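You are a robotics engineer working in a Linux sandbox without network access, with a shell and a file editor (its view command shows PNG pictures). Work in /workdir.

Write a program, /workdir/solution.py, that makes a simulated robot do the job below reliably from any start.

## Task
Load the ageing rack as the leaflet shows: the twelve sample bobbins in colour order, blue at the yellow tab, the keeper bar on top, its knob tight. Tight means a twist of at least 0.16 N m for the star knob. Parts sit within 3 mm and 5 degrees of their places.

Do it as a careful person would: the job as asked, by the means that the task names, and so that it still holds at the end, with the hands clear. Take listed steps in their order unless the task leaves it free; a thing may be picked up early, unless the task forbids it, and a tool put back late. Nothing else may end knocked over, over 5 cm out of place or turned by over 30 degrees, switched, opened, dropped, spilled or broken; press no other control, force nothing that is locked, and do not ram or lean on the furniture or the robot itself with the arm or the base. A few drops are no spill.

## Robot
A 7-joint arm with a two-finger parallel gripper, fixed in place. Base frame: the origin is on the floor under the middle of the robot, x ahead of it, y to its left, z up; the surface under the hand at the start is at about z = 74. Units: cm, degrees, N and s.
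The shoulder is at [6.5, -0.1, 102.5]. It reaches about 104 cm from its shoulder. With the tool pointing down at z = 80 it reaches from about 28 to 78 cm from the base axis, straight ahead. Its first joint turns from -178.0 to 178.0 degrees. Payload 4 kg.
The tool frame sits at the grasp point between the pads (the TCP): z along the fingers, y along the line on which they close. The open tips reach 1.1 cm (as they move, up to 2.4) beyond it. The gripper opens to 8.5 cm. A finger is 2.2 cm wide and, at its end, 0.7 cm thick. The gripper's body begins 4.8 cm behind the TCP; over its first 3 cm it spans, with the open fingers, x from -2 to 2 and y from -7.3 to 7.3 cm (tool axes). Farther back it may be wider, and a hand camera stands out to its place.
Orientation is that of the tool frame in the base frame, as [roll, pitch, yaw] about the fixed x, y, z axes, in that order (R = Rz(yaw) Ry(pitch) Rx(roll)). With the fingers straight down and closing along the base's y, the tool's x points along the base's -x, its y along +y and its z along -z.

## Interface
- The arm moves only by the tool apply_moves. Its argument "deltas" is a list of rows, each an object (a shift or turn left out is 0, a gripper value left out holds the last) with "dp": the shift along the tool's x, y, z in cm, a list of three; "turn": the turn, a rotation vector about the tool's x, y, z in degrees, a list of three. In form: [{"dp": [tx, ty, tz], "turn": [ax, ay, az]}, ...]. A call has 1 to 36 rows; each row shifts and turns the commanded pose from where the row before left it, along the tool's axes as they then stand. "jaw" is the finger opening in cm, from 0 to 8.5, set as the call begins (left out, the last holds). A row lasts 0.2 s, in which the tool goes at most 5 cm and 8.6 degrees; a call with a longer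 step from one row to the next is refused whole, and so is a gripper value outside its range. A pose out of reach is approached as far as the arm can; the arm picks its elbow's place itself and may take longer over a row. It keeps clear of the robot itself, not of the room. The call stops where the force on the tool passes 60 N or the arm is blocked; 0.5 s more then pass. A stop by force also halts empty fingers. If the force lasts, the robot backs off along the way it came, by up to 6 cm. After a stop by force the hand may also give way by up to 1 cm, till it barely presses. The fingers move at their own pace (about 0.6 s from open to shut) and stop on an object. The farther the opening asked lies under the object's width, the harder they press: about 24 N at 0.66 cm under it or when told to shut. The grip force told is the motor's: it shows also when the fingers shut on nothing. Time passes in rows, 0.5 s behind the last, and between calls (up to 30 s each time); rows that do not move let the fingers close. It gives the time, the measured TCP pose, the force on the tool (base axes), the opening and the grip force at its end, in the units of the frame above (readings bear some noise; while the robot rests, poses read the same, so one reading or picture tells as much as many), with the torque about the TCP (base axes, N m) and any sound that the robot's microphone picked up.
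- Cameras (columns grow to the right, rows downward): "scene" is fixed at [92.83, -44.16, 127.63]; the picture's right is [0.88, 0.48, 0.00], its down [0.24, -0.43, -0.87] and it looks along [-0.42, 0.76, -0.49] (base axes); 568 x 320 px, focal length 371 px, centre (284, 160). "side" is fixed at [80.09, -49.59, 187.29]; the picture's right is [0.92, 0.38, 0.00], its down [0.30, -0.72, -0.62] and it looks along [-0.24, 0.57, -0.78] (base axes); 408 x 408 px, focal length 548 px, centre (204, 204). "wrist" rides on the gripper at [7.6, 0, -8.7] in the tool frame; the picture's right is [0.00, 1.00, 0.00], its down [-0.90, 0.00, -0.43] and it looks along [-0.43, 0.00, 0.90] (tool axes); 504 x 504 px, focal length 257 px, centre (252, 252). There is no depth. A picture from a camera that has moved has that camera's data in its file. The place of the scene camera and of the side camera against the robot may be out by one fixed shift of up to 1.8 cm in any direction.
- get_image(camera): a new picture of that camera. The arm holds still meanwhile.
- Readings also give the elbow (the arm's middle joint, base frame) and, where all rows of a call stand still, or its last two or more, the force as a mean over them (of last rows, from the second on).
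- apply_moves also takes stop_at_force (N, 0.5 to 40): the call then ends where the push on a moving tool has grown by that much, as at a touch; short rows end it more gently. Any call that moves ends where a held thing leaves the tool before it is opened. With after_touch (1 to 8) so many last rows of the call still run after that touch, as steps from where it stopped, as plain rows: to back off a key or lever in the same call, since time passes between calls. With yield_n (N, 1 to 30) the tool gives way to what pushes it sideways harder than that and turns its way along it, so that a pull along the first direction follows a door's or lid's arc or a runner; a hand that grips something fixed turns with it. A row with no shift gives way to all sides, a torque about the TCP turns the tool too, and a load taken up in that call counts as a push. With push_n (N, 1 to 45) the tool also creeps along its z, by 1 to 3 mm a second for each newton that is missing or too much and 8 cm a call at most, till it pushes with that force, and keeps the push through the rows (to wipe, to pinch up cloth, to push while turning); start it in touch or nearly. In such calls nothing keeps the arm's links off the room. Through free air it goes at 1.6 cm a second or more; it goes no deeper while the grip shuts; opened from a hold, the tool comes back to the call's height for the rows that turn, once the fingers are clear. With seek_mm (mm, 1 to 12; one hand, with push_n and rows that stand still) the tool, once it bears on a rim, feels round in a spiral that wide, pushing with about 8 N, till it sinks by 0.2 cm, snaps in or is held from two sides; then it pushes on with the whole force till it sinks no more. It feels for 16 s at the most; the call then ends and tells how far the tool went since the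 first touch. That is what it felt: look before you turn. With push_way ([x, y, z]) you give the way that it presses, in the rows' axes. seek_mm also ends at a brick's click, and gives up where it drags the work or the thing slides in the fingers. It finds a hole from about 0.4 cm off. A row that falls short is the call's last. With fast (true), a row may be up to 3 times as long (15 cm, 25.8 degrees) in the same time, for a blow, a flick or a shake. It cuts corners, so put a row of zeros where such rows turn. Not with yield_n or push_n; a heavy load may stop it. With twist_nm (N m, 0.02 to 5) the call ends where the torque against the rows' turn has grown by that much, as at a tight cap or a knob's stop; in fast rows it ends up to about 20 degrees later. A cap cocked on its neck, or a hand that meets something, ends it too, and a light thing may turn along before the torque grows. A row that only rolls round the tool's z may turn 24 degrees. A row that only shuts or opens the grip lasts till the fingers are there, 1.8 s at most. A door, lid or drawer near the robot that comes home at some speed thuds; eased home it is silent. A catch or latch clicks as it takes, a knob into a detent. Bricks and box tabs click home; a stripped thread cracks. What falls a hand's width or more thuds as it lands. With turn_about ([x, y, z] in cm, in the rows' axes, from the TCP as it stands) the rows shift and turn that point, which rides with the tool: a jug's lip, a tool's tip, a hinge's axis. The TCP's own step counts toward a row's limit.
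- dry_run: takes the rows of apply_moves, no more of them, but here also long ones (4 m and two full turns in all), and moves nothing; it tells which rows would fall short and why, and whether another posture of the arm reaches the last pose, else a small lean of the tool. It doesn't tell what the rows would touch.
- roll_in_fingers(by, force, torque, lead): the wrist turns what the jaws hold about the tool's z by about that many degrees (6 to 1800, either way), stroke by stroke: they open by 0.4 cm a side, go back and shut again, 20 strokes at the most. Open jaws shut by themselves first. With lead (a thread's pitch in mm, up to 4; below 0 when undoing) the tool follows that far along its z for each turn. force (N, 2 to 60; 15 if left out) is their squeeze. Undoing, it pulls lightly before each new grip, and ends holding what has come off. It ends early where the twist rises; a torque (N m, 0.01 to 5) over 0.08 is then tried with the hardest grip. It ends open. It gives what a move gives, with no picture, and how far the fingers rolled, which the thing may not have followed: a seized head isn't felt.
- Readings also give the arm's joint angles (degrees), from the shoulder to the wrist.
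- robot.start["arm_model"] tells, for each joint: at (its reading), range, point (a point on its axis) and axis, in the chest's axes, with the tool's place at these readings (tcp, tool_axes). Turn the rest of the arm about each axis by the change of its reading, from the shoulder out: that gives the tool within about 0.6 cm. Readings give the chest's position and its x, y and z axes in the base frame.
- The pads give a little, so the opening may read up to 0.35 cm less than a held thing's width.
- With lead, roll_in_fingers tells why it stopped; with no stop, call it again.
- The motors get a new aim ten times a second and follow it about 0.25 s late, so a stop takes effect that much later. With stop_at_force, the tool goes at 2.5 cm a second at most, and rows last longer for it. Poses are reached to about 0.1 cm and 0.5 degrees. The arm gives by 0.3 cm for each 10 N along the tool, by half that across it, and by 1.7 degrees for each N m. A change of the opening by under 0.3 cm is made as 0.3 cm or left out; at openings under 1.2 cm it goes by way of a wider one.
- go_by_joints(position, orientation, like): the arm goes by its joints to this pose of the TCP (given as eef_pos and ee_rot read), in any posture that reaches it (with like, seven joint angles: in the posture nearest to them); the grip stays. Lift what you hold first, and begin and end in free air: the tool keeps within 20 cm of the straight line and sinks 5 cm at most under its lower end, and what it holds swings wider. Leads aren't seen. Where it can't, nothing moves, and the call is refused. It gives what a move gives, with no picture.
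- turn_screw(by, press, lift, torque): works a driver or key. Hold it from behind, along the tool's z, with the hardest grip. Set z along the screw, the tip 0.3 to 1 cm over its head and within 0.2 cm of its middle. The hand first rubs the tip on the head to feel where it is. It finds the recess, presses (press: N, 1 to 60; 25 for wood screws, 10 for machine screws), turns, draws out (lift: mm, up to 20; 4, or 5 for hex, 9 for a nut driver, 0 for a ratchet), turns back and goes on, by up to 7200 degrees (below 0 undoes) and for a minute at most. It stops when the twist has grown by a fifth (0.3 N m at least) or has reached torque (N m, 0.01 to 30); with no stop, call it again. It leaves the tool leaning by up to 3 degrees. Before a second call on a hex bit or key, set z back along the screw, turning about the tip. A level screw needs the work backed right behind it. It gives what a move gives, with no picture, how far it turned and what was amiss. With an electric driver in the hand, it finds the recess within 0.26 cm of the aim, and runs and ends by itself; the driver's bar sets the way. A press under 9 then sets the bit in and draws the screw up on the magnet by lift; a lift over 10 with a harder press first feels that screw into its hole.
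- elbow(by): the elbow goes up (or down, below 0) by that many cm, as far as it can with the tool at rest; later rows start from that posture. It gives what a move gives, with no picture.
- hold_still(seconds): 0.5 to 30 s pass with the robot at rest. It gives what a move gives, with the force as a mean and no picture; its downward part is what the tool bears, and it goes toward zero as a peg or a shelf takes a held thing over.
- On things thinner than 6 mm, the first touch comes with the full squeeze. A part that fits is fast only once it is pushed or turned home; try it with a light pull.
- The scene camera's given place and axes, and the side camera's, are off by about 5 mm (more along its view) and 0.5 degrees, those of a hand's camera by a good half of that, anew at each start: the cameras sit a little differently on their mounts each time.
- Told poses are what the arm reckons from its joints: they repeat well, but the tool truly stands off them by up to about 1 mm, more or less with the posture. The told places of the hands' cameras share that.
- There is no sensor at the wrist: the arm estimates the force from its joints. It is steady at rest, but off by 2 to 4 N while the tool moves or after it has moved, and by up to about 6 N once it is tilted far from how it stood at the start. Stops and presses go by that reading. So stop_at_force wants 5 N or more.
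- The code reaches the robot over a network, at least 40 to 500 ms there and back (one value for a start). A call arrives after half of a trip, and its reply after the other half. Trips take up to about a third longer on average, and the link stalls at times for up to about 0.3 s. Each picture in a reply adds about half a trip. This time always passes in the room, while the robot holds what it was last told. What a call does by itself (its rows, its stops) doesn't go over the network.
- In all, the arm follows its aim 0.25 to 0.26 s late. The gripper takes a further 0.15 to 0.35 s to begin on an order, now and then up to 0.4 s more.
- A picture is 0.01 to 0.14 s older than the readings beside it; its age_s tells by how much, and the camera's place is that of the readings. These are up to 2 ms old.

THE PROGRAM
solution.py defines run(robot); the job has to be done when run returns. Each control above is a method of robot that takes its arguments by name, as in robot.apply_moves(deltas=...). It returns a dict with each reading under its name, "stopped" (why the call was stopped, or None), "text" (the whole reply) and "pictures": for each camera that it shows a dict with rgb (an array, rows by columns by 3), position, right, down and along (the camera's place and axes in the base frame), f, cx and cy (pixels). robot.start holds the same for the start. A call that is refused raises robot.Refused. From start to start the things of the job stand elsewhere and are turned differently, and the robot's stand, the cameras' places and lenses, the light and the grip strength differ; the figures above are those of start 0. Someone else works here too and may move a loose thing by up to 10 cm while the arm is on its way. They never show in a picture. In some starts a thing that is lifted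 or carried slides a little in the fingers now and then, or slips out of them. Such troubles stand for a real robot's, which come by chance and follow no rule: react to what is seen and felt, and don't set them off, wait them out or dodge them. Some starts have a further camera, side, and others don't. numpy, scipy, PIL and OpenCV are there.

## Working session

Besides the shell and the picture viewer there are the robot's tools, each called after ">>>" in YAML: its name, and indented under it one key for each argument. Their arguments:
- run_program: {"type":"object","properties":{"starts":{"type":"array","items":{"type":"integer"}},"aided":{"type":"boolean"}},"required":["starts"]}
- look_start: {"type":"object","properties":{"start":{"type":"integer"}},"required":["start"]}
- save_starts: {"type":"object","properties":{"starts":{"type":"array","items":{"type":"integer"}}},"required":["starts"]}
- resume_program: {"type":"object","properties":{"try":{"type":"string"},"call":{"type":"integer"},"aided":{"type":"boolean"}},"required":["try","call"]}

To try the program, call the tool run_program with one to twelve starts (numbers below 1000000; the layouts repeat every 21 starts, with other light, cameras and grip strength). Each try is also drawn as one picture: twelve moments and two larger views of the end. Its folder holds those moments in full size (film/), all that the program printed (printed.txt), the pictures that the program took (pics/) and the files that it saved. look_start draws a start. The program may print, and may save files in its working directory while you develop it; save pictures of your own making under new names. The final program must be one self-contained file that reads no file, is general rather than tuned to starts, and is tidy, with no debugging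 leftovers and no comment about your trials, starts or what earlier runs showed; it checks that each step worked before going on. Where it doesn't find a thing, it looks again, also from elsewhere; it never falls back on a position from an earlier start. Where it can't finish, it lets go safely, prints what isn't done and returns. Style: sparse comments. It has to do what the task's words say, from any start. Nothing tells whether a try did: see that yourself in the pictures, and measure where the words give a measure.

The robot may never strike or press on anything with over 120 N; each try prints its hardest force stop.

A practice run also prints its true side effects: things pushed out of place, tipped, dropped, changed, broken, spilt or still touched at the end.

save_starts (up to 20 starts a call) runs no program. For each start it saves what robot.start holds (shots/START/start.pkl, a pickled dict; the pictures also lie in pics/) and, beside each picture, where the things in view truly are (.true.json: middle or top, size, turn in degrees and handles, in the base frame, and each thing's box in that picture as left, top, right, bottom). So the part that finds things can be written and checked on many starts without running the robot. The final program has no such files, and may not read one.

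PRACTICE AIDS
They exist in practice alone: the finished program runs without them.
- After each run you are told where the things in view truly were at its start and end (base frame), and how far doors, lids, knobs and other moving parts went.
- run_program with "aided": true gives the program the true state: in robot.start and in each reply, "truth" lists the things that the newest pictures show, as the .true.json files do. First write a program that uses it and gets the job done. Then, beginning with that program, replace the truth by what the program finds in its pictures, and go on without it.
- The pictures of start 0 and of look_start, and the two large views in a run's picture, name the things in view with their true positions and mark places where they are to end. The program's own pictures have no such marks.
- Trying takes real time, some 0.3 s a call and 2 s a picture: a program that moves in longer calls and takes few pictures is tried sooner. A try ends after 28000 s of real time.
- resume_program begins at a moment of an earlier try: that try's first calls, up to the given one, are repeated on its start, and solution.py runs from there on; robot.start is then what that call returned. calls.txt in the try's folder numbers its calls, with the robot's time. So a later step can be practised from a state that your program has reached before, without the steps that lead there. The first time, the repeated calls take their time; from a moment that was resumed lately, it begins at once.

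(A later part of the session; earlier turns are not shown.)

```bash
cd /workdir && cat src/c_parts.py
```

```text
# ---------------------------------------------------------------- colours

# Linear RGB on a scale where the table has TABLE_TINT.
TABLE_TINT = np.array([1.0, 0.88, 0.70])
TINTS = {name: np.array(tint) for name, tint in {
    "blue": (0.0, 0.23, 0.95), "orange": (1.35, 0.29, 0.0), "green": (0.0, 0.57, 0.06), "brown": (0.31, 0.10, 0.01),
    "grey": (0.31, 0.35, 0.39), "white": (1.5, 1.5, 1.5), "red": (1.13, 0.04, 0.0), "black": (0.02, 0.02, 0.02),
    "yellow": (1.65, 1.03, 0.0), "purple": (0.24, 0.12, 0.72), "pink": (1.3, 0.45, 0.68), "teal": (0.07, 0.83, 0.81),
    "knob": (0.03, 0.03, 0.03)}.items()}


def balanced(view, table):
    """The picture in linear RGB, balanced on points of the table."""
    linear = view.rgb ** 2.2
    shown = table[view.sees(table)]
    level = np.median(sample(linear, view.project(shown)) if len(shown) > 20 else linear[view.free > 0], axis=0)
    return (linear * TABLE_TINT / level).astype(np.float32)


def mismatch(colours, tint, shade=0.65):
    """How far colours lie from a tint that may be shaded or washed out by gloss, in standard deviations."""
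    own = tint - tint.mean()
    if np.ptp(tint) > 0.2:
        gain = colours @ own / (own @ own)
    else:
        gain = colours.mean(-1) / tint.mean()
    rest = colours - np.clip(gain, shade, 1.5)[..., None] * tint
    gloss = np.clip(rest.mean(-1), 0, np.clip(2 * gain - 0.5, 0.04, 1.0))
    error = np.linalg.norm(rest - gloss[..., None], axis=-1) / (0.012 + 0.06 * colours.max(-1))
    return np.hypot(error, gloss / (0.15 + 0.7 * np.ptp(tint)))


def likeness(colours, name):
    """Per pixel, how likely it shows the named part rather than the table."""
    own = np.exp(-0.25 * mismatch(colours, TINTS[name], 0.12) ** 2)
    shade = np.clip(colours.mean(-1) / TABLE_TINT.mean(), 0.12, 1.4)[..., None]
    table = np.linalg.norm(colours - shade * TABLE_TINT, axis=-1) / (0.004 + 0.04 * colours.max(-1))
    return (own * (1 - np.exp(-0.25 * table ** 2))).astype(np.float32)


def top_colour(views, top, radii=(1.2, 1.5)):
    """The colour round a point on a level face, in the view with the least gloss."""
    points = top + joined(*[ring(radius, 24) for radius in radii])[0]
    colours = [np.median(sample(view.tints, view.project(points[shown])), axis=0)
               for view in views for shown in [view.sees(points)] if shown.mean() > 0.6]
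    return min(colours, key=min, default=TABLE_TINT)


def has_hole(views, top):
    """Whether a level face has a dark hole at a point."""
    ratios = [top_colour([view], top, (0.05, 0.15)).sum() / top_colour([view], top, (0.7, 0.9)).sum()
              for view in views if view.sees(top[None])[0]]
    return bool(ratios) and np.median(ratios) < 0.5


# ---------------------------------------------------------------- parts

def find_standing(views, centre, half):
    """The middles of the bobbins that stand upright with their middle at the height of `centre`."""
    found = []
    for _, top, _ in Plan(views, centre + UP * BOBBIN.half, half).search(BOBBIN.top, [0], 0.42, 3.4)[:20]:
        middle, _, support = fit_part(views, BOBBIN, top - UP * BOBBIN.half, np.eye(3), LEVEL)
        if support > 0.55:
            found.append(middle)
    return found


def find_level(views, shape, centre, half, yaws, cell=0.16):
    """Poses (score, middle, axes) of the knob or the bar that lies level with its middle at the height of `centre`."""
    found = []
    for score, top, yaw in Plan(views, centre + UP * shape.half, half, cell).search(shape.top, yaws, 0.3, 3)[:16]:
        middle, axes, support = fit_part(views, shape, top - UP * shape.half, yawed(yaw), LEVEL_TURN)
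        found.append((score * support, middle, axes))
    return sorted(found, key=lambda item: -item[0])


def edge_match(view, field, points, tangents):
    """For each point of an outline, how well the picture's edges run along it, 1 at best."""
    pixels = view.project(points)
    dx, dy = np.moveaxis(unit(view.project(points + 0.05 * tangents) - pixels), -1, 0)
    found = sample(field, pixels)
    return (dy * dy - dx * dx) * found[..., 0] - 2 * dx * dy * found[..., 1]


def bobbin_match(view, field, centres, frames):
    """For bobbins at many poses: how well their edges show in a view, and their outlines from the middle."""
    angle = (np.arange(24) + 0.5) * np.pi / 12
    cos, sin, front = np.cos(angle)[:, None], np.sin(angle)[:, None], np.cos(angle) > 0
    ray, middle = unit(view.position - centres), centres[:, None]
    facing = (frames[..., 2] * ray).sum(1)
    near = (frames[..., 2] * np.where(facing < 0, -1, 1)[:, None])[:, None]
    side = unit(np.cross(near, ray[:, None] + 1e-6))
    out = cos * np.cross(side, near) + sin * side
    along, rim, end = np.cross(near, out), out * BOBBIN_R, near * (BOBBIN.half - 0.1)
    flanks = np.concatenate([side * way * WINDING_R + end * t for way in (-1, 1) for t in (-0.5, -0.1, 0.3)], 1)
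    groups = ((rim + end, along, 1.0), (rim[:, front] - end, along[:, front], 0.7),
              (out[:, ::2] * BORE_R + end, along[:, ::2], np.clip(1.5 * abs(facing) - 0.3, 0, 0.7)),
              (flanks[:, :3], near, np.clip(1.3 - 1.5 * abs(facing), 0, 0.6)),
              (flanks[:, 3:], near, np.clip(1.3 - 1.5 * abs(facing), 0, 0.6)))
    edges = sum(weight * edge_match(view, field, middle + points, tangents).mean(1)
                for points, tangents, weight in groups) / sum(weight for _, _, weight in groups)
    return edges, np.concatenate([rim[:, ~front] + end, rim[:, front] - end, flanks], 1)


def knob_match(view, field, centres, frames):
    """The same for the knob, of which only the outline and the hole show well."""
    ray, middle, placed = unit(view.position - centres)[:, None], centres[:, None], frames.transpose(0, 2, 1)
    side = unit(np.cross(ray, view.axes[:, 1]))
    ways = ring(1, 20)[0] @ np.concatenate([side, np.cross(ray, side), ray], 1)
    points = KNOB.points[::2] @ placed
    corners = np.take_along_axis(points, (ways @ points.transpose(0, 2, 1)).argmax(2)[..., None], 1)
    outline = (corners + np.roll(corners, 1, 1)) / 2
    edges = edge_match(view, field, middle + outline, np.cross(ray, ways + np.roll(ways, 1, 1))).mean(1)
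    rim, tangents = ring(THREAD_R, 10, -KNOB.half)
    hole = edge_match(view, field, middle + rim @ placed, tangents @ placed).mean(1)
    return edges + (hole - 0.2) * np.clip(-(ray[:, 0] * frames[..., 2]).sum(1) - 0.4, 0, 0.3), outline


def pose_scores(views, maps, shape, centres, frames):
    """How well a bobbin or the knob at many poses agrees with the edges and with its colour."""
    total, count = 0.0, 0.0
    for view, (like, field) in zip(views, maps):
        edges, outline = (knob_match if shape is KNOB else bobbin_match)(view, field, centres, frames)
        core, inner, outer = (view.project(centres[:, None] + outline * k) for k in (0.45, 0.88, 1.15))
        colour = (0.4 * sample(like, core) + sample(like, inner) - sample(like, outer)).mean(1)
        weight = np.clip(sample(view.free, outer).mean(1) * 2 - 1, 0, 1)
        total, count = total + weight * (1.4 * edges + 0.7 * colour), count + weight
    return total / np.maximum(count + 0.2, 2.5)


def find_fallen(views, shape, name, centre, half, solids):
    """Likely poses (score, middle, axes) of a bobbin or the knob that lies anyhow, best first."""
    cell, rng = 0.6, np.random.default_rng(0)
    likes = [likeness(view.tints, name) * view.free for view in views]
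    fields = [edge_field(view.lab, 0.8, 2.0) for view in views]
    grid = patch(centre, np.eye(3), half, half, cell)[..., None, :] + UP * np.arange(1.0, 10, cell)[:, None]
    total, count = 0.0, 0.0
    for view, like in zip(views, likes):
        pixels = view.project(grid)
        total = total + np.sqrt(sample(cv2.GaussianBlur(like, (0, 0), 0.9 * view.scale(centre)), pixels))
        count = count + sample(view.free, pixels)
    share = total / np.maximum(count + 0.3, 2.3)
    seeds, share = grid[share > 0.3], share[share > 0.3]
    share = share * (distances(seeds, solids) > 0.6 * shape.half)
    if not share.any():
        return []
    count = int(np.clip(8 * np.count_nonzero(share), 12000, 90000))
    centres = seeds[rng.choice(len(seeds), count, p=share ** 2 / (share ** 2).sum())]
    tilts = rng.choice([0, 90, 90, 180], count) + rng.normal(size=count) * rng.choice([3, 30], count)
    spins = rng.uniform(0, 360, (2, count))
    frames = Rotation.from_euler("ZYZ", np.c_[spins[0], tilts, spins[1]], degrees=True).as_matrix()
    for blur, keep, spread in ((2.5, 600, 0.45), (2.0, 200, 0.3), (1.5, 60, 0.2), (0.9, 20, 0.1), (0.6, 8, 0.05)):
        maps = [[cv2.GaussianBlur(image, (0, 0), blur) for image in pair] for pair in zip(likes, fields)]
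        scores = np.concatenate([pose_scores(views, maps, shape, centres[k:k + 3000], frames[k:k + 3000])
                                 for k in range(0, len(centres), 3000)])
        order = np.argsort(np.where(distances(centres, solids) > 0.5 * shape.half, -scores, 9))
        axes = frames[..., 2] * (1 if shape is KNOB else np.sign(frames[:, 2:, 2]))
        kinds = np.rint(np.c_[centres, 2 * axes])[order]
        best = order[np.sort(np.unique(kinds, axis=0, return_index=True)[1])[:keep]]
        centres, frames, scores = centres[best], frames[best], scores[best]
        for _ in range(30):
            shifts, turns = rng.normal(size=(2, len(best), 3)) * spread * rng.random((2, len(best), 1))
            new_centres, new_frames = centres + shifts, turn(50 * turns) @ frames
            new_scores = pose_scores(views, maps, shape, new_centres, new_frames)
            better = (new_scores > scores) & (distances(new_centres, solids) > 0.5 * shape.half)
            centres[better], frames[better], scores[better] = new_centres[better], new_frames[better], new_scores[better]
    return sorted(zip(scores, centres, frames), key=lambda item: -item[0])


def find_fallen_bar(views, centre, half):
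    """Likely poses (score, middle, axes) of the bar at any height, level or not."""
    found = []
    for height in np.arange(0.8, 8.1, 0.9):
        plan = Plan(views, centre + UP * height, half, 0.25)
        for _, top, yaw in plan.search(KEEPER.top, np.arange(0, 180, 2), 0.15, 2)[:3]:
            for tilt in ((0, 0, 0), (30, 0, 0), (-30, 0, 0), (0, 7, 0), (0, -7, 0)):
                middle, axes = top - UP * KEEPER.half, yawed(yaw) @ turn(tilt)
                for reach in (1.0, 0.4):
                    middle, axes, support = fit_part(views, KEEPER, middle, axes, LOOSE, reach)
                shown = max(view.sees(middle + KEEPER.points @ axes.T).mean() for view in views)
                found.append((1.6 * support * min(shown + 0.2, 1), middle, axes))
    return found


def find_cards(views, origin, yaw):
    """The leaflet and the colour card behind the rack, each as (foot, yaw, half width, height)."""
    cards, sweeps, cell = [], [], 0.3
    for slant in np.arange(-7.5, 7.6, 2.5):
        axes = yawed(yaw + slant) @ turn([90 - np.degrees(CARD_LEAN), 0, 0])
        for y in np.arange(8, 26, 0.4):
            foot = origin + yawed(yaw) @ [0, y, -PLATE[2]]
            plan = Plan(views, foot + axes[:, 1] * 6, (45, 6), cell, axes)
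            sweeps.append((plan.agreement.mean(0), plan.points[0], yaw + slant))
    usual = np.median([columns for columns, _, _ in sweeps], axis=0)
    taken = np.zeros(len(usual), bool)
    for half, height in CARDS:
        span = int(2 * half / cell)
        means = np.array([ndimage.uniform_filter1d(np.where(taken, -0.1, columns - usual), span, mode="constant")
                          for columns, _, _ in sweeps])
        best, column = np.unravel_index(means.argmax(), means.shape)
        if means.max() > 0.08:
            cards.append((sweeps[best][1][column], sweeps[best][2], half + 1.0, height))
            taken[max(column - span // 2, 0):column + span // 2] = True
    return cards
```

```bash
cd /workdir && sed -n 1,380p src/d_job.py
```

```text
# ---------------------------------------------------------------- the job

# The headings against the rack in which a part may be seated, as (cost, heading).
SEAT_HEADS = {BOBBIN: [(0.003 * abs(head) + 0.5 * (abs(head) > 90), head)
                       for head in (0, 10, -10, 20, -20, 30, -30, -40, 160, 170, 180, -170)],
              KEEPER: [(0, 0), (1, 180)],
              KNOB: [(0.003 * abs(head - 90), head) for head in range(30, 151, 15)]}
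# Scores in the search for a lost part: below the first it isn't there, from the second on it is.
DOUBTFUL, SURE = 0.85, 1.2


class Part:
    """A part, where it was last seen and where it has to sit."""

    def __init__(self, name, shape, place):
        self.name, self.shape, self.place = name, shape, place
        self.seat = self.centre = None
        self.axes = np.eye(3)
        self.known = self.done = False
        self.tried, self.failures = [], 0

    def __str__(self):
        return self.name + " bobbin" if self.shape is BOBBIN else self.name

    def see(self, centre, axes=np.eye(3)):
        self.centre, self.axes, self.known = centre, axes, True

    def tilt(self, axis):
        angle = between(axis, UP)
        return angle if self.shape is KNOB else min(angle, 180 - angle)

    @property
    def level(self):
        return self.tilt(self.axes[:, 2]) < 7

    @property
    def seated(self):
        play = 0.4 if self.shape is KNOB else 0.6
        return self.level and apart(self.centre, self.seat) < 0.5 and abs(self.centre[2] - self.seat[2]) < play

    @property
    def on_stud(self):
        return self.shape is KNOB and apart(self.centre, self.seat) < 0.7 and self.axes[2, 2] > 0.9

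    def solid(self, centre, axes):
        if self.shape is KEEPER:
            return box(centre, axes, [BAR[0], BAR[1], BAR[2] / 2])
        return drum(centre, axes, self.shape.radius + (self.shape is KNOB) * KNOB_LOBE, self.shape.half)


class Hold:
    """A part's pose in the tool frame."""

    def __init__(self, part, p, axes, width):
        self.part, self.width = part, width
        self.update(p, axes)

    def update(self, p, axes):
        self.centre, self.axes = (self.part.centre - p) @ axes, axes.T @ self.part.axes
        points = self.centre + self.part.shape.points[::3] @ self.axes.T
        self.spheres = np.vstack([hand_shape(self.width), dots(points)])
        self.carried = np.vstack([self.spheres, dots(points - SAG * UP @ axes)])

    def follow(self, p, axes):
        self.part.centre, self.part.axes = p + axes @ self.centre, axes @ self.axes


class Job:
    def __init__(self, robot):
        self.robot, self.arm = robot, Arm(robot)
        self.mount = np.zeros(6)
        self.origin, self.yaw = None, 0.0
        self.parts = [Part(name, BOBBIN, spindle + UP * BOBBIN.half) for name, spindle in zip(ORDER, SPINDLES)]
        self.bar = Part("keeper bar", KEEPER, UP * (BOBBIN_H + KEEPER.half))
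        self.knob = Part("knob", KNOB, UP * (BOBBIN_H + BAR[2] + KNOB.half))
        self.parts += [self.bar, self.knob]
        self.fixtures, self.plate, self.pins, self.strays, self.homes = [], [], [], [], []
        self.hold, self.held_up = None, False

    # ------------------------------------------------------------ the room

    def at(self, x, y, z=0.0):
        return self.origin + yawed(self.yaw) @ [x, y, z]

    @property
    def table(self):
        return self.origin[2] - PLATE[2]

    def solids(self, but=None):
        return (self.fixtures + self.plate + self.pins
                + [drum(middle, np.eye(3), BOBBIN_R, BOBBIN.half) for middle in self.strays]
                + [part.solid(part.centre, part.axes) for part in self.parts if part.known and part is not but])

    def place_rack(self, origin, yaw):
        self.origin, self.yaw, axes = origin, yaw, yawed(yaw)
        self.plate = [box(self.at(-1, 0, -PLATE[2]), axes, [PLATE[0] + 1, PLATE[1], PLATE[2]])]
        self.pins = ([drum(self.at(x, y), axes, 0.4, SPINDLE_H) for x, y, _ in SPINDLES]
                     + [drum(self.at(x, 0), axes, 0.35, PIN_H) for x in (-PIN_X, 0, PIN_X)])
        for part in self.parts:
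            part.seat = self.at(*part.place)
            if part.done:
                part.see(part.seat, axes)

    def balance(self, view):
        local = patch(np.zeros(3), np.eye(3), 46, 13, 1.0).reshape(-1, 3)
        local = local[(abs(local[:, 0]) > PLATE[0] + 3) | (abs(abs(local[:, 1]) - PLATE[1] - 2.5) < 2)]
        view.tints = balanced(view, at_height(self.origin, self.table) + local @ yawed(self.yaw).T)

    def picture(self):
        view = View(self.robot.get_image(camera="wrist")["pictures"]["wrist"], self.arm.width, self.mount)
        if self.origin is not None:
            self.balance(view)
        return view

    # ------------------------------------------------------------ moving

    def choose(self, options, solids, lifts=(0, 1, 2, 3.5, 6, 9)):
        """The best of options (cost, p, axes, spheres, ...) to come down to, with its whole cost, or None."""
        best, least = None, np.inf
        for option in sorted(options, key=lambda option: option[0]):
            cost, p, axes, spheres = option[:4]
            if cost >= least:
                break
            poses = [(p + way_up(axes) * lift, axes) for lift in lifts]
            cost += max(self.arm.strain(*poses[0]), self.arm.strain(*poses[-1]))
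            if cost < least:
                gap = clearance(poses, spheres, solids)
                cost += 1.5 * max(1.0 - gap, 0) + 8 * max(0.2 - gap, 0)
                if cost < least:
                    best, least, chosen = (cost, *option[1:]), cost, (round(float(cost), 2), round(gap, 2))
        self.chosen = best and (chosen, self.arm.stance(*best[1:3]).round())
        return best

    def travel(self, goal, axes, opening=None):
        """Goes up, across at the lowest height that is clear, and down to a pose."""
        arm, part = self.arm, self.hold and self.hold.part
        if self.held_up or arm.tangled:
            self.untangle()
        spheres = self.hold.carried if part else hand_shape(max(arm.width, opening or 0))
        margin = 2.2 if part and part.shape is KEEPER else 1.3
        first, last, solids = arm.stance(arm.p, arm.axes), arm.stance(goal, axes), self.solids(but=part)
        mild = [np.array([head, np.clip(lean, 0, 35), 0]) for head, lean, _ in (first, last)]
        hang = max(depth(spheres, attitude(*stance)) for stance in (first, last, *mild))
        reach = (apart(arm.p, arm.shoulder) + apart(goal, arm.shoulder)) / 2
        best, least = None, np.inf
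        for height in (3.0, 5.0, 6.3, 7.9, 9.0, 11.0, 14.0, 19.0, 27.0, 34.0)[0 if part else 1:]:
            z = max(self.table + height + hang, min(arm.p[2], goal[2]))
            start, end = at_height(arm.p, max(z, arm.p[2])), at_height(goal, max(z, goal[2]))
            middle = (start + end) / 2
            for detour in (None, 0, -8, 8, -16):
                cost = 0.05 * (z - self.table - hang) + (0 if detour is None else 0.2 + 0.01 * abs(detour))
                if cost >= least:
                    continue
                stops = [(start, first), (start, mild[0]), (end, mild[1]), (end, last)]
                if detour is not None:
                    place = at_height(arm.shoulder + flat(arm.azimuth(middle)) * (reach + detour), middle[2])
                    stops.insert(2, (place, np.mean(mild, 0)))
                poses = glide(stops, 1.5)
                cost += np.mean([min(arm.strain(*pose), 30) for pose in poses[::2]])
                if cost < least:
                    gap = clearance(poses, spheres, solids)
                    cost += 4 * max(margin - gap, 0)
                    if cost < least:
                        best, least, chosen = stops, cost, (round(float(cost), 2), round(gap, 2), height, detour)
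        note("travel", chosen)
        if best[0][0][2] > arm.p[2] + 0.1:
            self.moved(arm.shift(best[0][0] - arm.p, step=2.0))
        poses = glide(best, 3.0 if part else 3.9) + [(best[-1][0], axes), (goal, axes)]
        self.moved(arm.follow(poses, **({} if opening is None else {"jaw": float(opening)})))

    def untangle(self):
        """Takes the arm up into free air and back to its usual posture."""
        arm, self.held_up = self.arm, False
        note("UNTANGLE", np.round(arm.reading["joint angles"]))
        azimuth = arm.azimuth(arm.p)
        home = at_height(arm.shoulder + flat(azimuth) * 40, self.table + 38)
        arm.shift(UP * max(self.table + 24 - arm.p[2], 0), step=2.0)
        arm.follow([(home, arm.axes)], step=3.0)
        with contextlib.suppress(self.robot.Refused):
            arm.by_joints(home, azimuth, LEAN)
        self.moved()

    def moved(self, completed=True):
        """Checks the move just made, and that what was held still is."""
        if self.hold:
            self.hold.follow(*self.arm.measured())
            if self.arm.width < self.hold.width - 0.7:
                self.hold = None
                raise Retry("it slipped out of the fingers")
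        if not completed:
            self.held_up = True
            raise Retry("the arm was held up")

    def view_from(self, eye, head, lean):
        """A picture with the camera at or near a point."""
        outward, spheres = flat(self.arm.azimuth(eye)), hand_shape(8.5)
        options = []
        for shift in (0, 3, -4, 6, -8, -13, -19):
            for more_head in (0, -30, 30, -60, 60):
                for more_lean in (0, -8, 10, -16, 20):
                    axes = attitude(head + more_head, lean + more_lean)
                    cost = 0.07 * abs(shift) + 0.012 * abs(more_head) + 0.02 * abs(more_lean)
                    options.append((cost, eye + outward * shift - axes @ CAMERA, axes, spheres + [0, 0, 0, 1.5]))
        best = self.choose(options, self.solids(), (0,))
        if best is None:
            return []
        with contextlib.suppress(Retry):
            self.travel(best[1], best[2], 8.5)
        self.arm.raise_elbow()
        return [self.picture()]

    def views_round(self, point):
        x, y, _ = (point - self.origin) @ yawed(self.yaw)
        return [view for dx, dy in ((-8, -10), (8, -10), (7, 2), (-7, 2))
                for view in self.view_from(self.at(x + dx, min(y + dy, 12), 27), self.yaw + 90, LEAN)]

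    # ------------------------------------------------------------ finding

    def find_rack(self):
        arm = self.arm
        arm.follow([(at_height(arm.p, max(arm.p[2], TABLE_GUESS + 36)), arm.axes)], jaw=8.5)
        for radius, azimuth in ((42, 35), (44, 10), (44, 60), (50, 35), (44, -20), (44, 90)):
            arm.by_joints(at_height(arm.shoulder + flat(azimuth) * radius, TABLE_GUESS + 38), azimuth, 30)
            views = [self.picture()]
            found = spot_rack(views, arm.shoulder + flat(azimuth) * (radius + 7))
            if found is None:
                continue
            self.place_rack(*found)
            for x in np.arange(-42, 43, 14):
                views += self.view_from(self.at(x, -8, 39), self.yaw + 90, 30)
            if self.calibrate(views) >= 8:
                return views
        raise Failed("the rack was not found")

    def calibrate(self, views):
        origin, yaw, self.mount, count = fit_rack(views, self.origin, self.yaw, self.mount, True)
        self.place_rack(origin, yaw)
        for view in views:
            view.mount(self.mount)
            self.balance(view)
        note("rack", self.origin.round(2), round(self.yaw, 2), self.mount.round(2), count)
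        return count

    def survey(self):
        wide = self.find_rack()
        self.fixtures = [wedge(*card) for card in find_cards(wide, self.origin, self.yaw)]
        close = []
        for x, y, z, head, lean in ((9, 0, 23, 160, LEAN), (0, 5, 24, 90, 0), (2, -1, 30, 0, LEAN),
                                    (-12, -1, 20, 0, LEAN), (-2, -1, 20, 0, LEAN), (8, -1, 20, 0, LEAN)):
            close += self.view_from(self.at(x, y, z), self.yaw + head, lean)
        if self.calibrate(wide + close) < 20:
            raise Failed("the rack could not be measured")
        for part in self.parts:
            part.centre = part.seat
        self.note_bobbins(wide, self.origin, 54)
        self.homes = [part.centre for part in self.parts if part.known]
        rest = at_height(self.origin, self.table + BAR_REST + KEEPER.half)
        for score, centre, axes in find_level(wide, KEEPER, rest, 40, np.arange(0, 180, 1.5), 0.25)[:1]:
            if score > 0.55:
                self.bar.see(centre, axes)
                self.fixtures += [box(centre + axes @ [x, 0, -1.6], axes, halves) for x, halves in
                                  ((-7.5, [0.9, 3.3, 2.0]), (0, [7.5, 0.9, BAR_REST]), (7.5, [0.9, 3.3, 2.0]))]
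        self.note_knob(wide, self.origin, 50)
        note("found", [(p.name, p.known and ((p.centre - self.origin) @ yawed(self.yaw)).round(1).tolist()) for p in self.parts])

    def inspect_rack(self):
        """Finds out where the rack stands now; gives the views taken."""
        for height in (25, 37, 25):
            views = [view for x, y in ((-15, -9), (-5, -4), (5, -9), (15, -4))
                     for view in self.view_from(self.at(x, y, height), self.yaw + 90, LEAN)]
            fits = [fit_rack(views, *start, self.mount, False)
                    for start in ((self.origin, self.yaw), spot_rack(views, self.origin)) if start]
            origin, yaw, _, count = max(fits, key=lambda fit: fit[3])
            shift = apart(origin, self.origin) + 0.25 * abs(wrap(yaw - self.yaw))
            note("INSPECT", (origin - self.origin).round(2), round(wrap(yaw - self.yaw), 2), count)
            if count >= 7 and shift > 0.22:
                self.place_rack(at_height(origin, self.origin[2]), yaw)
            if count >= 7 and shift < 2 and height < 30:
                break
        return views

    def rack_shows(self, view):
        """Whether a number, the plate's edge or a seated bobbin shows in a view right where it should."""
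        axes = yawed(self.yaw)
        for k, pixel in read_numbers(view, self.origin, axes):
            number = self.at(*NUMBERS[k])
            if np.linalg.norm(view.project(number) - pixel) < 0.15 * view.scale(number):
                return True
        for shape, centre in [(RACK, self.origin)] + [(BOBBIN, p.seat) for p in self.parts[:len(ORDER)] if p.done]:
            if view.sees(centre + shape.top[0] @ axes.T).sum() > 40:
                found, _, support = fit_part([view], shape, centre, axes, LEVEL * 0.3)
                if support > 0.5 and apart(found, centre) < 0.3:
                    return True
        return False

    def inspect_bobbins(self):
        """Checks that all the bobbins sit on their spindles."""
        views = self.inspect_rack()
        for part in self.parts[:len(ORDER)]:
            centre, _, support = fit_part(views, BOBBIN, part.seat, np.eye(3), LEVEL)
            note("  seated", part.name, (centre - part.seat).round(2), round(support, 2))
            part.done = part.known = support > 0.4 and apart(centre, part.seat) < 0.5
        return all(part.done for part in self.parts[:len(ORDER)])

    def note_bobbins(self, views, centre, half):
        """Takes in the loose bobbins that stand on the table in the views; gives those seen. A bobbin on a new
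        place is told by its colour, for which one view isn't enough."""
        loose = [part for part in self.parts if part.shape is BOBBIN and not part.done]
        others = self.fixtures + self.plate + [part.solid(part.centre, part.axes) for part in self.parts if part.known and part not in loose]
        found = [middle for middle in find_standing(views, at_height(centre, self.table + BOBBIN.half), half)
                 if distances(middle[None], others)[0] > 1.0]
        costs = np.zeros((len(found), len(loose)))
        for i, middle in enumerate(found):
            colour = top_colour(views, middle + UP * BOBBIN.half)
            for k, part in enumerate(loose):
                gap = apart(middle, part.centre) if part.known else 5.0
                costs[i, k] = -9 if gap < 1.2 else min(mismatch(colour, TINTS[part.name]), 8) + 6 * (gap > 14)
        seen = {i: loose[k] for i, k in zip(*linear_sum_assignment(costs)) if costs[i, k] < (4.5 if views[1:] else 0)}
        for i, part in seen.items():
            note("  bobbin", part.name, costs[i].min().round(1), np.sort(costs[i])[1:2].round(1), round(apart(found[i], part.centre), 2))
            part.see(found[i])
        self.strays = [middle for i, middle in enumerate(found) if i not in seen]
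        if self.strays: note("STRAYS", np.round(self.strays, 1).tolist())
        return list(seen.values())

    def note_knob(self, views, centre, half):
        others = self.solids(but=self.knob)
        for score, middle, axes in find_level(views, KNOB, at_height(centre, self.table + KNOB.half), half,
                                              np.arange(0, 72, 9)):
            top = middle + UP * KNOB.half
            note("  knob", round(score, 2), middle.round(1), top_colour(views, top, (0.7, 1.2)).round(2))
            if (score > 0.4 and distances(middle[None], others)[0] > 1.0 and not has_hole(views, top)
                    and mismatch(top_colour(views, top, (0.7, 1.2)), TINTS["knob"]) < 4):
                self.knob.see(middle, axes)
                return True
        return False

    def search(self, part):
        """Looks for a part that may lie anyhow: where it was last, then all over the table."""
        best = (DOUBTFUL, None, None)
        for place in [part.centre] + [self.at(x, y) for x, y in ((0, 0), (-28, -4), (28, -4), (-36, 14), (36, 14),
                                                                (0, 14), (-52, -4))]:
            for _ in range(3):
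                found = self.find_in(self.views_round(place), part, at_height(place, self.table))
                if found[0] < DOUBTFUL or apart(found[1], place) < 9:
                    break
                place = found[1]
            best = max(best, found, key=lambda item: item[0])
            if best[0] >= SURE:
                break
        if best[1] is None:
            raise Failed(f"the {part} was not found")
        part.see(*best[1:])

    def find_in(self, views, part, place):
        """The best pose (score, middle, axes) of a lost part in the views."""
        if len(views) > 1 and part in self.note_bobbins(views, place, 26):
            part.known = False
            return 2 * SURE, part.centre, part.axes
        self.strays = []
        solids = [solid for solid in self.solids() if solid not in self.pins]
        solids.append(box(place - UP * 5, np.eye(3), [999, 999, 5]))
        tips = np.array([self.at(x, y, SPINDLE_H) for x, y, _ in SPINDLES]
                        + [self.at(x, 0, PIN_H) for x in (-PIN_X, 0, PIN_X)])

        def borne(score, centre, axes):
            """Takes off a pose's score for sinking into things or floating."""
            gap = distances(centre + part.shape.points @ axes.T, solids).min()
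            air = min(gap, part.solid(centre, axes)(tips).min())
            return score - np.clip(-gap - 0.45, 0, 0.5) - 0.4 * np.clip(air - 0.6, 0, 1), centre, axes

        poses = (find_fallen_bar(views, place, 24) if part.shape is KEEPER else
                 find_fallen(views, part.shape, part.name, place, 25, solids)) if len(views) > 1 else []
        score, centre, axes = max([borne(*pose) for pose in poses] + [(0.0, place, None)], key=lambda item: item[0])
        note("search", part.name, round(score, 2), centre.round(1), score and axes[:, 2].round(2))
        if score < DOUBTFUL:
            return score, centre, axes
        if part.shape is BOBBIN:
```

```bash
cd /workdir && sed -n 381,760p src/d_job.py; cat src/z_trace.py src/x_stress.py; cat chk2.sh mks.sh mk.sh
```

```text
            axes = tipped(axes[:, 2] * np.sign(axes[2, 2]))
        if part.shape is BOBBIN or part.tilt(axes[:, 2]) < 12:
            centre, axes, _ = fit_part(views, part.shape, centre, axes, LOOSE * 0.3)
        if part.tilt(axes[:, 2]) < 4:
            axes = yawed(bearing(axes[:, 0]))
        note("  ->", ((centre - self.origin) @ yawed(self.yaw)).round(2), round(part.tilt(axes[:, 2]), 1))
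        return score, centre, axes

    def confirm(self, part):
        """Looks whether a part that stood in the open still does; tells whether all is as it was."""
        before, strays = part.centre, len(self.strays)
        if part.shape is KEEPER and part.level:
            freedom = motions(np.eye(3)[:2], [UP * 2])
            centre, axes, support = fit_part([self.picture()], KEEPER, before, part.axes, freedom, 0.5)
            found = support > 0.5
            if found:
                part.see(centre, axes)
        elif not part.level or abs(before[2] - self.table - part.shape.half) > 0.4:
            found = True
        elif part.shape is BOBBIN:
            found = part in self.note_bobbins([self.picture()], before, 15)
        else:
            found = self.note_knob([self.picture()], before, 14)
        if not found:
            raise Retry("it is no longer there")
        return apart(part.centre, before) < 0.5 and len(self.strays) <= strays

    # ------------------------------------------------------------ taking and leaving

    def righting(self, part, axis):
        """The lean at which a part with this axis in the tool frame is set down best, and its tilt then."""
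        leans = np.arange(-30, 60.1, 2.5)
        up = np.c_[np.sin(np.radians(leans)), np.zeros(len(leans)), -np.cos(np.radians(leans))]
        cos = up @ axis if part.shape is KNOB else abs(up @ axis)
        tilts = np.degrees(np.arccos(np.clip(cos, -1, 1)))
        best = (tilts + 0.01 * abs(leans - LEAN)).argmin()
        return leans[best], tilts[best]

    def bar_grasps(self, bar):
        """Ways to take the bar by its edges, as (cost, p, axes, opening, fit to go straight to the rack)."""
        frame = bar.axes @ (np.eye(3) if bar.axes[2, 2] > 0 else turn([180, 0, 0]))
        rolled = np.degrees(np.arctan2(frame[2, 1], frame[2, 2]))
        for slant in (0,) if bar.level else rolled * np.arange(0, 1.1, 0.25):
            deeper = 1.3 * np.sin(np.radians(abs(slant)))
            for head, along, opening in itertools.product((0, 180), (0, 0.7, -0.7, 1.4, -1.4), (6.6, 5.4)):
                basis = frame @ turn([-slant, 0, 0]) @ yawed(head)
                cost = 0.003 * abs(wrap(bearing(basis[:, 0]) - self.yaw)) + along ** 2 + 0.05 * abs(slant)
                yield (cost + 0.3 * (opening < 6), bar.centre + basis @ [along - 0.3, 0, 1.77 - deeper],
                       basis @ attitude(0, LEAN), opening, abs(slant) < 10)

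    def round_grasps(self, part):
        """The same for a bobbin or the knob, taken across its round or by its ends."""
        axis = part.axes[:, 2]
        closings = [(y, 2 * part.shape.radius) for y in ring(1, 36)[0] @ part.axes.T]
        if not part.level:
            closings += [(axis, 2 * part.shape.half), (-axis, 2 * part.shape.half)]
        for y, width in closings:
            if abs(y[2]) > 0.65:
                continue
            z = unit(y * y[2] - UP)
            for lean in (LEAN, 15, 35, 45, 0, -15, -30):
                axes = np.c_[np.cross(y, z), y, z] @ turn([0, lean, 0])
                azimuth = self.arm.azimuth(part.centre)
                cost = 0.002 * abs(wrap(bearing(axes[:, 0]) - azimuth + 30)) + 1.5 * y[2] ** 2
                best_lean, reach = (0, 1.7) if part.shape is KNOB else (LEAN, 1.1)
                direct = part.level and (lean == 0 if part.shape is KNOB else lean > 0)
                if part.level:
                    cost += 0.03 * abs(lean - best_lean) + 2 * (not direct and part.shape is KNOB)
                else:
                    tilt = self.righting(part, axis @ axes)[1]
                    cost += 0.012 * tilt + 1.3 * (tilt > 27) + 5 * (tilt > 110) + 0.004 * abs(lean)
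                by_ends = abs(y @ axis) > 0.9
                for higher in (0, 0.8, 1.7) if by_ends and part.shape is BOBBIN else (0, 0.5):
                    p = part.centre + (UP if part.level else -axes[:, 2]) * (reach + higher)
                    for extra in (2.2, 1.0):
                        yield cost + higher * (0.4 if by_ends else 1) + 0.3 * (extra < 2), p, axes, width + extra, direct

    def plan_seat(self, part, centre, lean):
        """The best pose for seating a part that is held at a lean with its middle at `centre`, or None."""
        width = 2 * part.shape.radius
        spheres, options = np.vstack([hand_shape(width), hand_shape(width + 0.9)]), []
        for cost, head in SEAT_HEADS[part.shape]:
            axes = attitude(self.yaw + head, lean)
            options.append((cost, part.seat - axes @ centre, axes, spheres))
        return self.choose(options, self.solids(but=part), (0, 0.8, 1.6, 3, 5))

    def plan_grasp(self, part):
        options, shapes, onward, closed = [], {}, {}, hand_shape(2 * part.shape.radius)
        tried = [axes for centre, axes in part.tried if apart(centre, part.centre) < 1]
        for cost, p, axes, opening, direct in (self.bar_grasps if part.shape is KEEPER else self.round_grasps)(part):
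            if opening not in shapes:
                shapes[opening] = np.vstack([hand_shape(opening), closed[closed[:, 2] > 0]])
            p = at_height(p, max(p[2], self.table + 0.12 + depth(shapes[opening], axes)))
            cost += 1.5 * sum(np.trace(axes.T @ other) > 2.85 for other in tried)
            if direct and part.shape is BOBBIN:
                key = round(self.arm.stance(p, axes)[1]), round(p[2] - part.centre[2], 1)
                if key not in onward:
                    onward[key] = (self.plan_seat(part, (part.centre - p) @ axes, key[0]) or [np.inf])[0]
                direct = onward[key] < 3.2
                cost += 0.6 * min(onward[key], 4.0)
            elif part.shape is BOBBIN:
                cost += 2.4
            options.append((cost, p, axes, shapes[opening], opening, direct))
        best = self.choose(options, self.solids(but=part))
        note("grasp", part.name, self.chosen, best and (round(best[1][2] - part.centre[2], 2), best[4:]), {k: round(float(v), 1) for k, v in onward.items()})
        if best is None:
            raise Failed(f"the {part} is out of reach")
        return best[1], best[2], best[4], best[5]

    def pick(self, part):
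        """Takes a part; tells whether it is held so that it can go straight to the rack."""
        arm = self.arm
        for _ in range(5):
            p, axes, opening, direct = self.plan_grasp(part)
            offset, way = p - part.centre, way_up(axes)
            part.tried.append((part.centre, axes))
            self.travel(p + way * 8.5, axes, opening)
            arm.raise_elbow()
            if self.confirm(part):
                self.moved(arm.aim(part.centre + offset + way * 4, axes))
                if self.confirm(part):
                    break
            part.tried.pop()
        else:
            raise Retry("it keeps moving")
        p = part.centre + offset
        arm.aim(p, axes, step=1.0, stop_at_force=8)
        if arm.measured()[0][2] > p[2] + 0.6:
            arm.shift(way * 4, step=2.0)
            raise Retry("a finger met something")
        arm.grip(0)
        widths = (2 * part.shape.radius, 2 * part.shape.half) if not part.level else (2 * part.shape.radius,)
        if not any(-0.75 < arm.width - width < 0.35 for width in widths):
            arm.grip(opening)
            arm.shift(way * 6, step=2.0)
            raise Retry("the fingers missed it")
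        p, axes = arm.measured()
        part.centre = part.centre - axes[:, 1] * ((part.centre - p) @ axes[:, 1])
        self.hold, part.tried = Hold(part, p, axes, arm.width), []
        return direct

    def release(self):
        part = self.hold.part
        self.moved()
        self.arm.grip(self.hold.width + 0.9)
        self.hold = None
        self.moved(self.arm.shift(UP * 8, step=2.0))
        return part

    def set_down(self):
        """Puts what is held on a free spot of the table, as nearly upright as the arm can turn it."""
        arm, hold = self.arm, self.hold
        part = hold.part
        note("SET DOWN", part.name)
        lean, tilt = self.righting(part, hold.axes[:, 2])
        if 27 < tilt < 75 and part.shape is not KEEPER:
            lean = min((-30, 0, 30, 60), key=lambda l: abs((attitude(0, l) @ hold.axes)[2, 2]))
        spheres = np.vstack([hold.spheres, hand_shape(hold.width + 0.9)])
        room = hold.centre + ring(5.0, 10)[0] @ attitude(0, lean)
        spheres = np.vstack([spheres, dots(room, 1.0)])
        spots = self.homes + [(home + self.origin) / 2 + flat(bearing(home - self.origin)) * 11 for home in self.homes]
        options = []
        for spot in spots:
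            edge = max(-12 - ((spot - self.origin) @ yawed(self.yaw))[1], 0)
            for head in arm.azimuth(spot) + np.arange(-90, 91, 15):
                axes = attitude(head, lean)
                p = at_height(spot - axes @ hold.centre, self.table + depth(spheres[:-10], axes))
                cost = 0.02 * apart(spot, arm.p) + 0.2 * edge + 0.1 * max(apart(spot, arm.shoulder) - 64, 0)
                options.append((cost + 0.002 * swing(axes, arm.axes), p, axes, spheres))
        best = self.choose(options, self.solids(but=part))
        if best is None:
            raise Failed(f"there is no room to set the {part} down")
        self.travel(best[1] + UP * 5, best[2])
        arm.shift(-UP * 5.3, step=0.5, stop_at_force=7)
        self.release()
        part.known = False

    def look_in_hand(self):
        """Measures how the held part sits in the fingers; tells whether that succeeded."""
        part, view = self.hold.part, self.picture()
        self.moved()
        if not part.failures and not self.rack_shows(view):
            raise Retry("the rack seems to have moved")
        p, axes = self.arm.measured()
        across = axes[:, 1]
        along = np.cross(UP, across)
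        shifts = [along * (0.5 if part.shape is KEEPER else 0.2), across * 0.15, UP * 0.5]
        spins = [] if part.shape is BOBBIN else [UP * 3]

        def merit(fit):
            centre, posed, support = fit
            plain = grooves(view, centre, posed) if part.shape is BOBBIN else 0.0
            return support + 0.7 * plain - np.abs((centre - part.centre) @ np.c_[along, UP]) @ [0.3, 0.05]

        starts = [(part.centre + along * a - UP * down, part.axes @ yawed(yaw))
                  for down in np.arange(0, part.shape.half + 0.8, 0.4) for a in (0, -0.35, 0.35)
                  for yaw in ((0, 24, 48) if part.shape is KNOB else (0,))]
        best = max((fit_part([view], part.shape, *start, motions(shifts, spins)) for start in starts), key=merit)
        free = max((fit_part([view], part.shape, best[0], turn(across * pitch) @ best[1],
                             motions(shifts, spins + [across * 8])) for pitch in (0, -6, 6, -14, 14)), key=merit)
        note("in hand", part.name, ((best[0] - part.centre) @ np.c_[along, across, UP]).round(2), round(best[2], 2),
             "free", ((free[0] - part.centre) @ np.c_[along, across, UP]).round(2), round(part.tilt(free[1][:, 2]), 1), round(free[2], 2), round(merit(best), 2), round(merit(free), 2))
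        if part.shape is KEEPER or (merit(free) > merit(best) + 0.15 and part.tilt(free[1][:, 2]) > 4):
            best = free
        if best[2] < 0.4:
            return False
        part.see(*best[:2])
        self.hold.update(p, axes)
        return True

    # ------------------------------------------------------------ fitting

    def carry_to_rack(self, part, height):
        """Brings the held part over its seat."""
        best = self.plan_seat(part, self.hold.centre, self.arm.stance(self.arm.p, self.arm.axes)[1])
        note("seat", self.chosen)
        if best is None:
            raise Failed(f"the place of the {part} is out of reach")
        self.travel(best[1] + UP * height, best[2])

    def over_seat(self, part, height, nudge=np.zeros(3)):
        """Sets the held part upright right over its seat."""
        axes = self.arm.measured()[1]
        righted = tipped(part.axes[:, 2] * np.sign(part.axes[2, 2])).T
        if part.shape is KEEPER:
            righted = yawed(wrap(self.yaw - bearing((righted @ part.axes)[:, 0]), 180)) @ righted
        axes = righted @ axes
        self.moved(self.arm.aim(part.seat + nudge + UP * height - axes @ self.hold.centre, axes, step=1.0))

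    def lower(self, part, to):
        """Lowers the held part till it bears; gives how far it then is above the height `to`."""
        self.arm.shift(UP * (to - 0.25 - part.centre[2]), step=0.4, stop_at_force=7)
        self.moved()
        return part.centre[2] - to

    def slide_on(self, part, height):
        """Slides the held bobbin or bar down its spindle or pins; tells whether it went all the way."""
        for nudge in np.array([[0, 0, 0], [0, 0, 0], [0, -0.12, 0], [0.12, 0, 0], [0, 0.12, 0], [-0.12, 0, 0]]):
            for _ in range(3):
                if not self.look_in_hand() or part.tilt(part.axes[:, 2]) > 20:
                    return False
                askew = part.tilt(part.axes[:, 2]) > 1.5 or part.centre[2] < part.seat[2] + height - 0.5
                self.over_seat(part, height, yawed(self.yaw) @ nudge)
                if not askew or part.shape is BOBBIN:
                    break
            left = self.lower(part, part.seat[2])
            note("slide on", part.name, round(left, 2))
            if left < 0.3 * height:
                return True
            self.moved(self.arm.shift(UP * (height - left), step=1.0))
        return False

    def check_seated(self, part):
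        view = self.picture()
        axes = yawed(self.yaw) if part.shape is KEEPER else np.eye(3)
        centre, axes, support = fit_part([view], part.shape, part.seat, axes, motions(np.eye(3) * 0.5))
        part.see(centre, axes)
        note("seated?", part.name, (centre - part.seat).round(2), round(support, 2))
        if support < 0.5 or not part.seated:
            raise Retry("it doesn't sit on its place")

    def load_bobbin(self, part):
        self.carry_to_rack(part, SPINDLE_H + SAG + 0.9)
        if not self.slide_on(part, SPINDLE_H + 0.7):
            raise Retry("it would not go on its spindle")
        self.release()
        self.check_seated(part)

    def load_bar(self, part):
        height = PIN_H - BOBBIN_H + 0.7
        if part.failures:
            self.moved(self.arm.shift(UP * 6, step=2.0))
            self.look_in_hand()
        self.carry_to_rack(part, height + 1.6)
        if not self.slide_on(part, height):
            raise Retry("it would not go on the pins")
        self.release()
        self.check_seated(part)

    def load_knob(self, part):
        arm = self.arm
        touch = self.origin[2] + PIN_H + KNOB.half
        height = touch - part.seat[2]
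        self.carry_to_rack(part, height + SAG)
        if self.look_in_hand() and not part.level:
            raise Retry("it sits askew in the fingers")
        self.over_seat(part, height + 0.7)
        left = self.lower(part, touch - 0.6)
        note("knob on stud", round(left, 2))
        arm.rest(3, push_n=6)
        self.moved()
        self.hold = None
        self.tighten(part)

    def tighten(self, part):
        arm, rolled, tight = self.arm, 0.0, False
        while not tight and rolled < 3400 and arm.width > KNOB_R:
            arm.call("roll_in_fingers", by=720, lead=1.25, torque=TORQUE, force=20)
            turned = abs(arm.reading["fingers rolled"])
            tight = "twist" in (arm.reading["stopped"] or "") and turned < 30
            rolled += max(turned, 200)
        self.moved(arm.shift(UP * 8, step=2.0))
        views = self.views_round(part.seat)
        fits = [fit_part(views, KNOB, part.seat + UP * dz, yawed(yaw), LOOSE) for yaw in (0, 24, 48) for dz in (0, 0.8)]
        centre, axes, support = max(fits, key=lambda fit: fit[2])
        part.see(centre, axes)
        note("knob", rolled, tight, (centre - part.seat).round(2), round(support, 2), round(part.tilt(axes[:, 2]), 1))
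        if not tight or support < 0.5 or not part.seated:
            raise Retry("it is not tight on the bar")

    def unscrew(self):
        """Takes the gripped knob off its stud."""
        arm, hold, self.hold = self.arm, self.hold, None
        for _ in range(5):
            arm.call("roll_in_fingers", by=-900, lead=-1.25, force=40)
            if arm.reading["grip_force"] > 5 and arm.width > KNOB_R:
                self.hold = hold
                return self.moved()
        raise Retry("it would not come off its stud")

    def fit(self, part):
        """One attempt at a part."""
        if self.hold:
            self.set_down()
        if part is self.bar and not part.failures and not self.inspect_bobbins():
            raise Retry("a bobbin is missing")
        if not part.known:
            self.inspect_rack()
            self.search(part)
        if part is self.knob or not part.seated:
            direct = self.pick(part)
            if part.on_stud:
                self.unscrew()
            elif not direct:
                raise Retry("it has to be set down first")
            {BOBBIN: self.load_bobbin, KEEPER: self.load_bar, KNOB: self.load_knob}[part.shape](part)
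        part.done = True

    def withdraw(self):
        if self.hold:
            try:
                self.set_down()
            except (Failed, Retry):
                if self.hold:
                    self.arm.shift(UP * (self.table + 1 - self.arm.p[2]), step=1.0, stop_at_force=7)
                    self.arm.grip(self.hold.width + 0.9)
        if self.origin is not None:
            self.arm.shift(UP * max(self.table + 24 - self.arm.p[2], 0), step=2.0)

    def work(self):
        try:
            self.survey()
            while part := next((part for part in self.parts if not part.done), None):
                try:
                    self.fit(part)
                except Retry as trouble:
                    print(f"{part}: {trouble}")
                    note("RETRY", part.name, trouble)
                    part.known, part.failures = False, part.failures + 1
                    if part.failures > 12:
                        raise Failed(f"the {part} could not be fitted")
        except (Failed, Retry, self.robot.Refused) as trouble:
            left = [str(part) for part in self.parts if not part.done]
            print(f"Stopped: {trouble}. Not fitted: {', '.join(left)}.")
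        else:
            print("The rack is loaded and its knob is tight.")
        self.withdraw()


def run(robot):
    Job(robot).work()


TRACE = open("trace.txt", "w")


def note(*words):
    print(*words, file=TRACE, flush=True)


def trace(arm, options):
    l = arm.reading
    p, R = arm.measured()
    skip = ('clock','eef_pos','ee_rot','contact_force','moment','gripper_width','grip_force','joint angles','elbow','chest position','chest axes',"joints allow a turn about the tool's z of", 'mean force')
    extra = [x[:200] for x in l['text'].split('\n') if x.split(':')[0] not in skip]
    note('  .', l['clock'], arm.p.round(2), 'hl', np.round(arm.stance(arm.p, arm.axes)), 'err', (p - arm.p).round(2), Rotation.from_matrix(R @ arm.axes.T).as_rotvec(degrees=True).round(1),
          'q', np.round(l['joint angles']).astype(int), 'F', l['contact_force'], 'w', l['gripper_width'], l['grip_force'], options, *extra)


DROPS = dict.fromkeys(ORDER, 1) | {"keeper bar": 2, "knob": 2}
SEED = 0
STRESS_OPTS


class StressArm(Arm):
    drop = False

    def follow(self, poses, step=4.0, **options):
        rows = self.rows(poses, step)
        if self.drop and len(poses) > 2:
            self.drop = False
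            k = int(self.rng.uniform(0.15, 0.85) * len(rows))
            if k and not self.run(rows[:k]):
                return False
            note("DROP at", self.p.round(1), k, len(rows))
            self.run((rows[k:] + [{"dp": [0.0] * 3, "turn": [0.0] * 3}] * 3)[:3], jaw=min(self.width + 1.0, 8.5))
            self.grip(1.5)
            return False
        return self.run(rows, **options)


class StressJob(Job):
    def __init__(self, robot):
        super().__init__(robot)
        self.arm = StressArm(robot)
        self.arm.rng = np.random.default_rng(SEED + int(1000 * abs(sum(robot.start["joint angles"]))))
        self.dropped = []

    def carry_to_rack(self, part, height):
        if self.dropped.count(part) < DROPS.get(part.name, 0):
            self.dropped.append(part)
            self.arm.drop = True
        super().carry_to_rack(part, height)

    def search(self, part):
        try:
            super().search(part)
        finally:
            for t in self.robot.get_image(camera="scene")["truth"]:
                if part.name in t["name"]:
                    note("  truth", ((np.array(t["centre"]) - self.origin) @ yawed(self.yaw)).round(1), t["tilt"])


def print(*words, **k):
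    import builtins
    if k or "Stopped" in words[0] or "loaded" in words[0]:
        builtins.print(*words, **k)


def run(robot):
    StressJob(robot).work()
for d in "$@"; do python chk.py $d | grep -v -E "DROP at|slipped out|has to be set down|SET DOWN|  ->|heard: thud|truth \[.*\] (0|180)$" | cut -c1-140; done
sed "s/STRESS_OPTS/$1/" src/x_stress.py > v/xs.py && sh mk.sh v/xs.py && python -m py_compile solution.py
cd /workdir; cat src/[a-d]_*.py src/z_trace.py "$@" > solution.py; python -c "import ast;ast.parse(open('solution.py').read())"; wc -l solution.py
```

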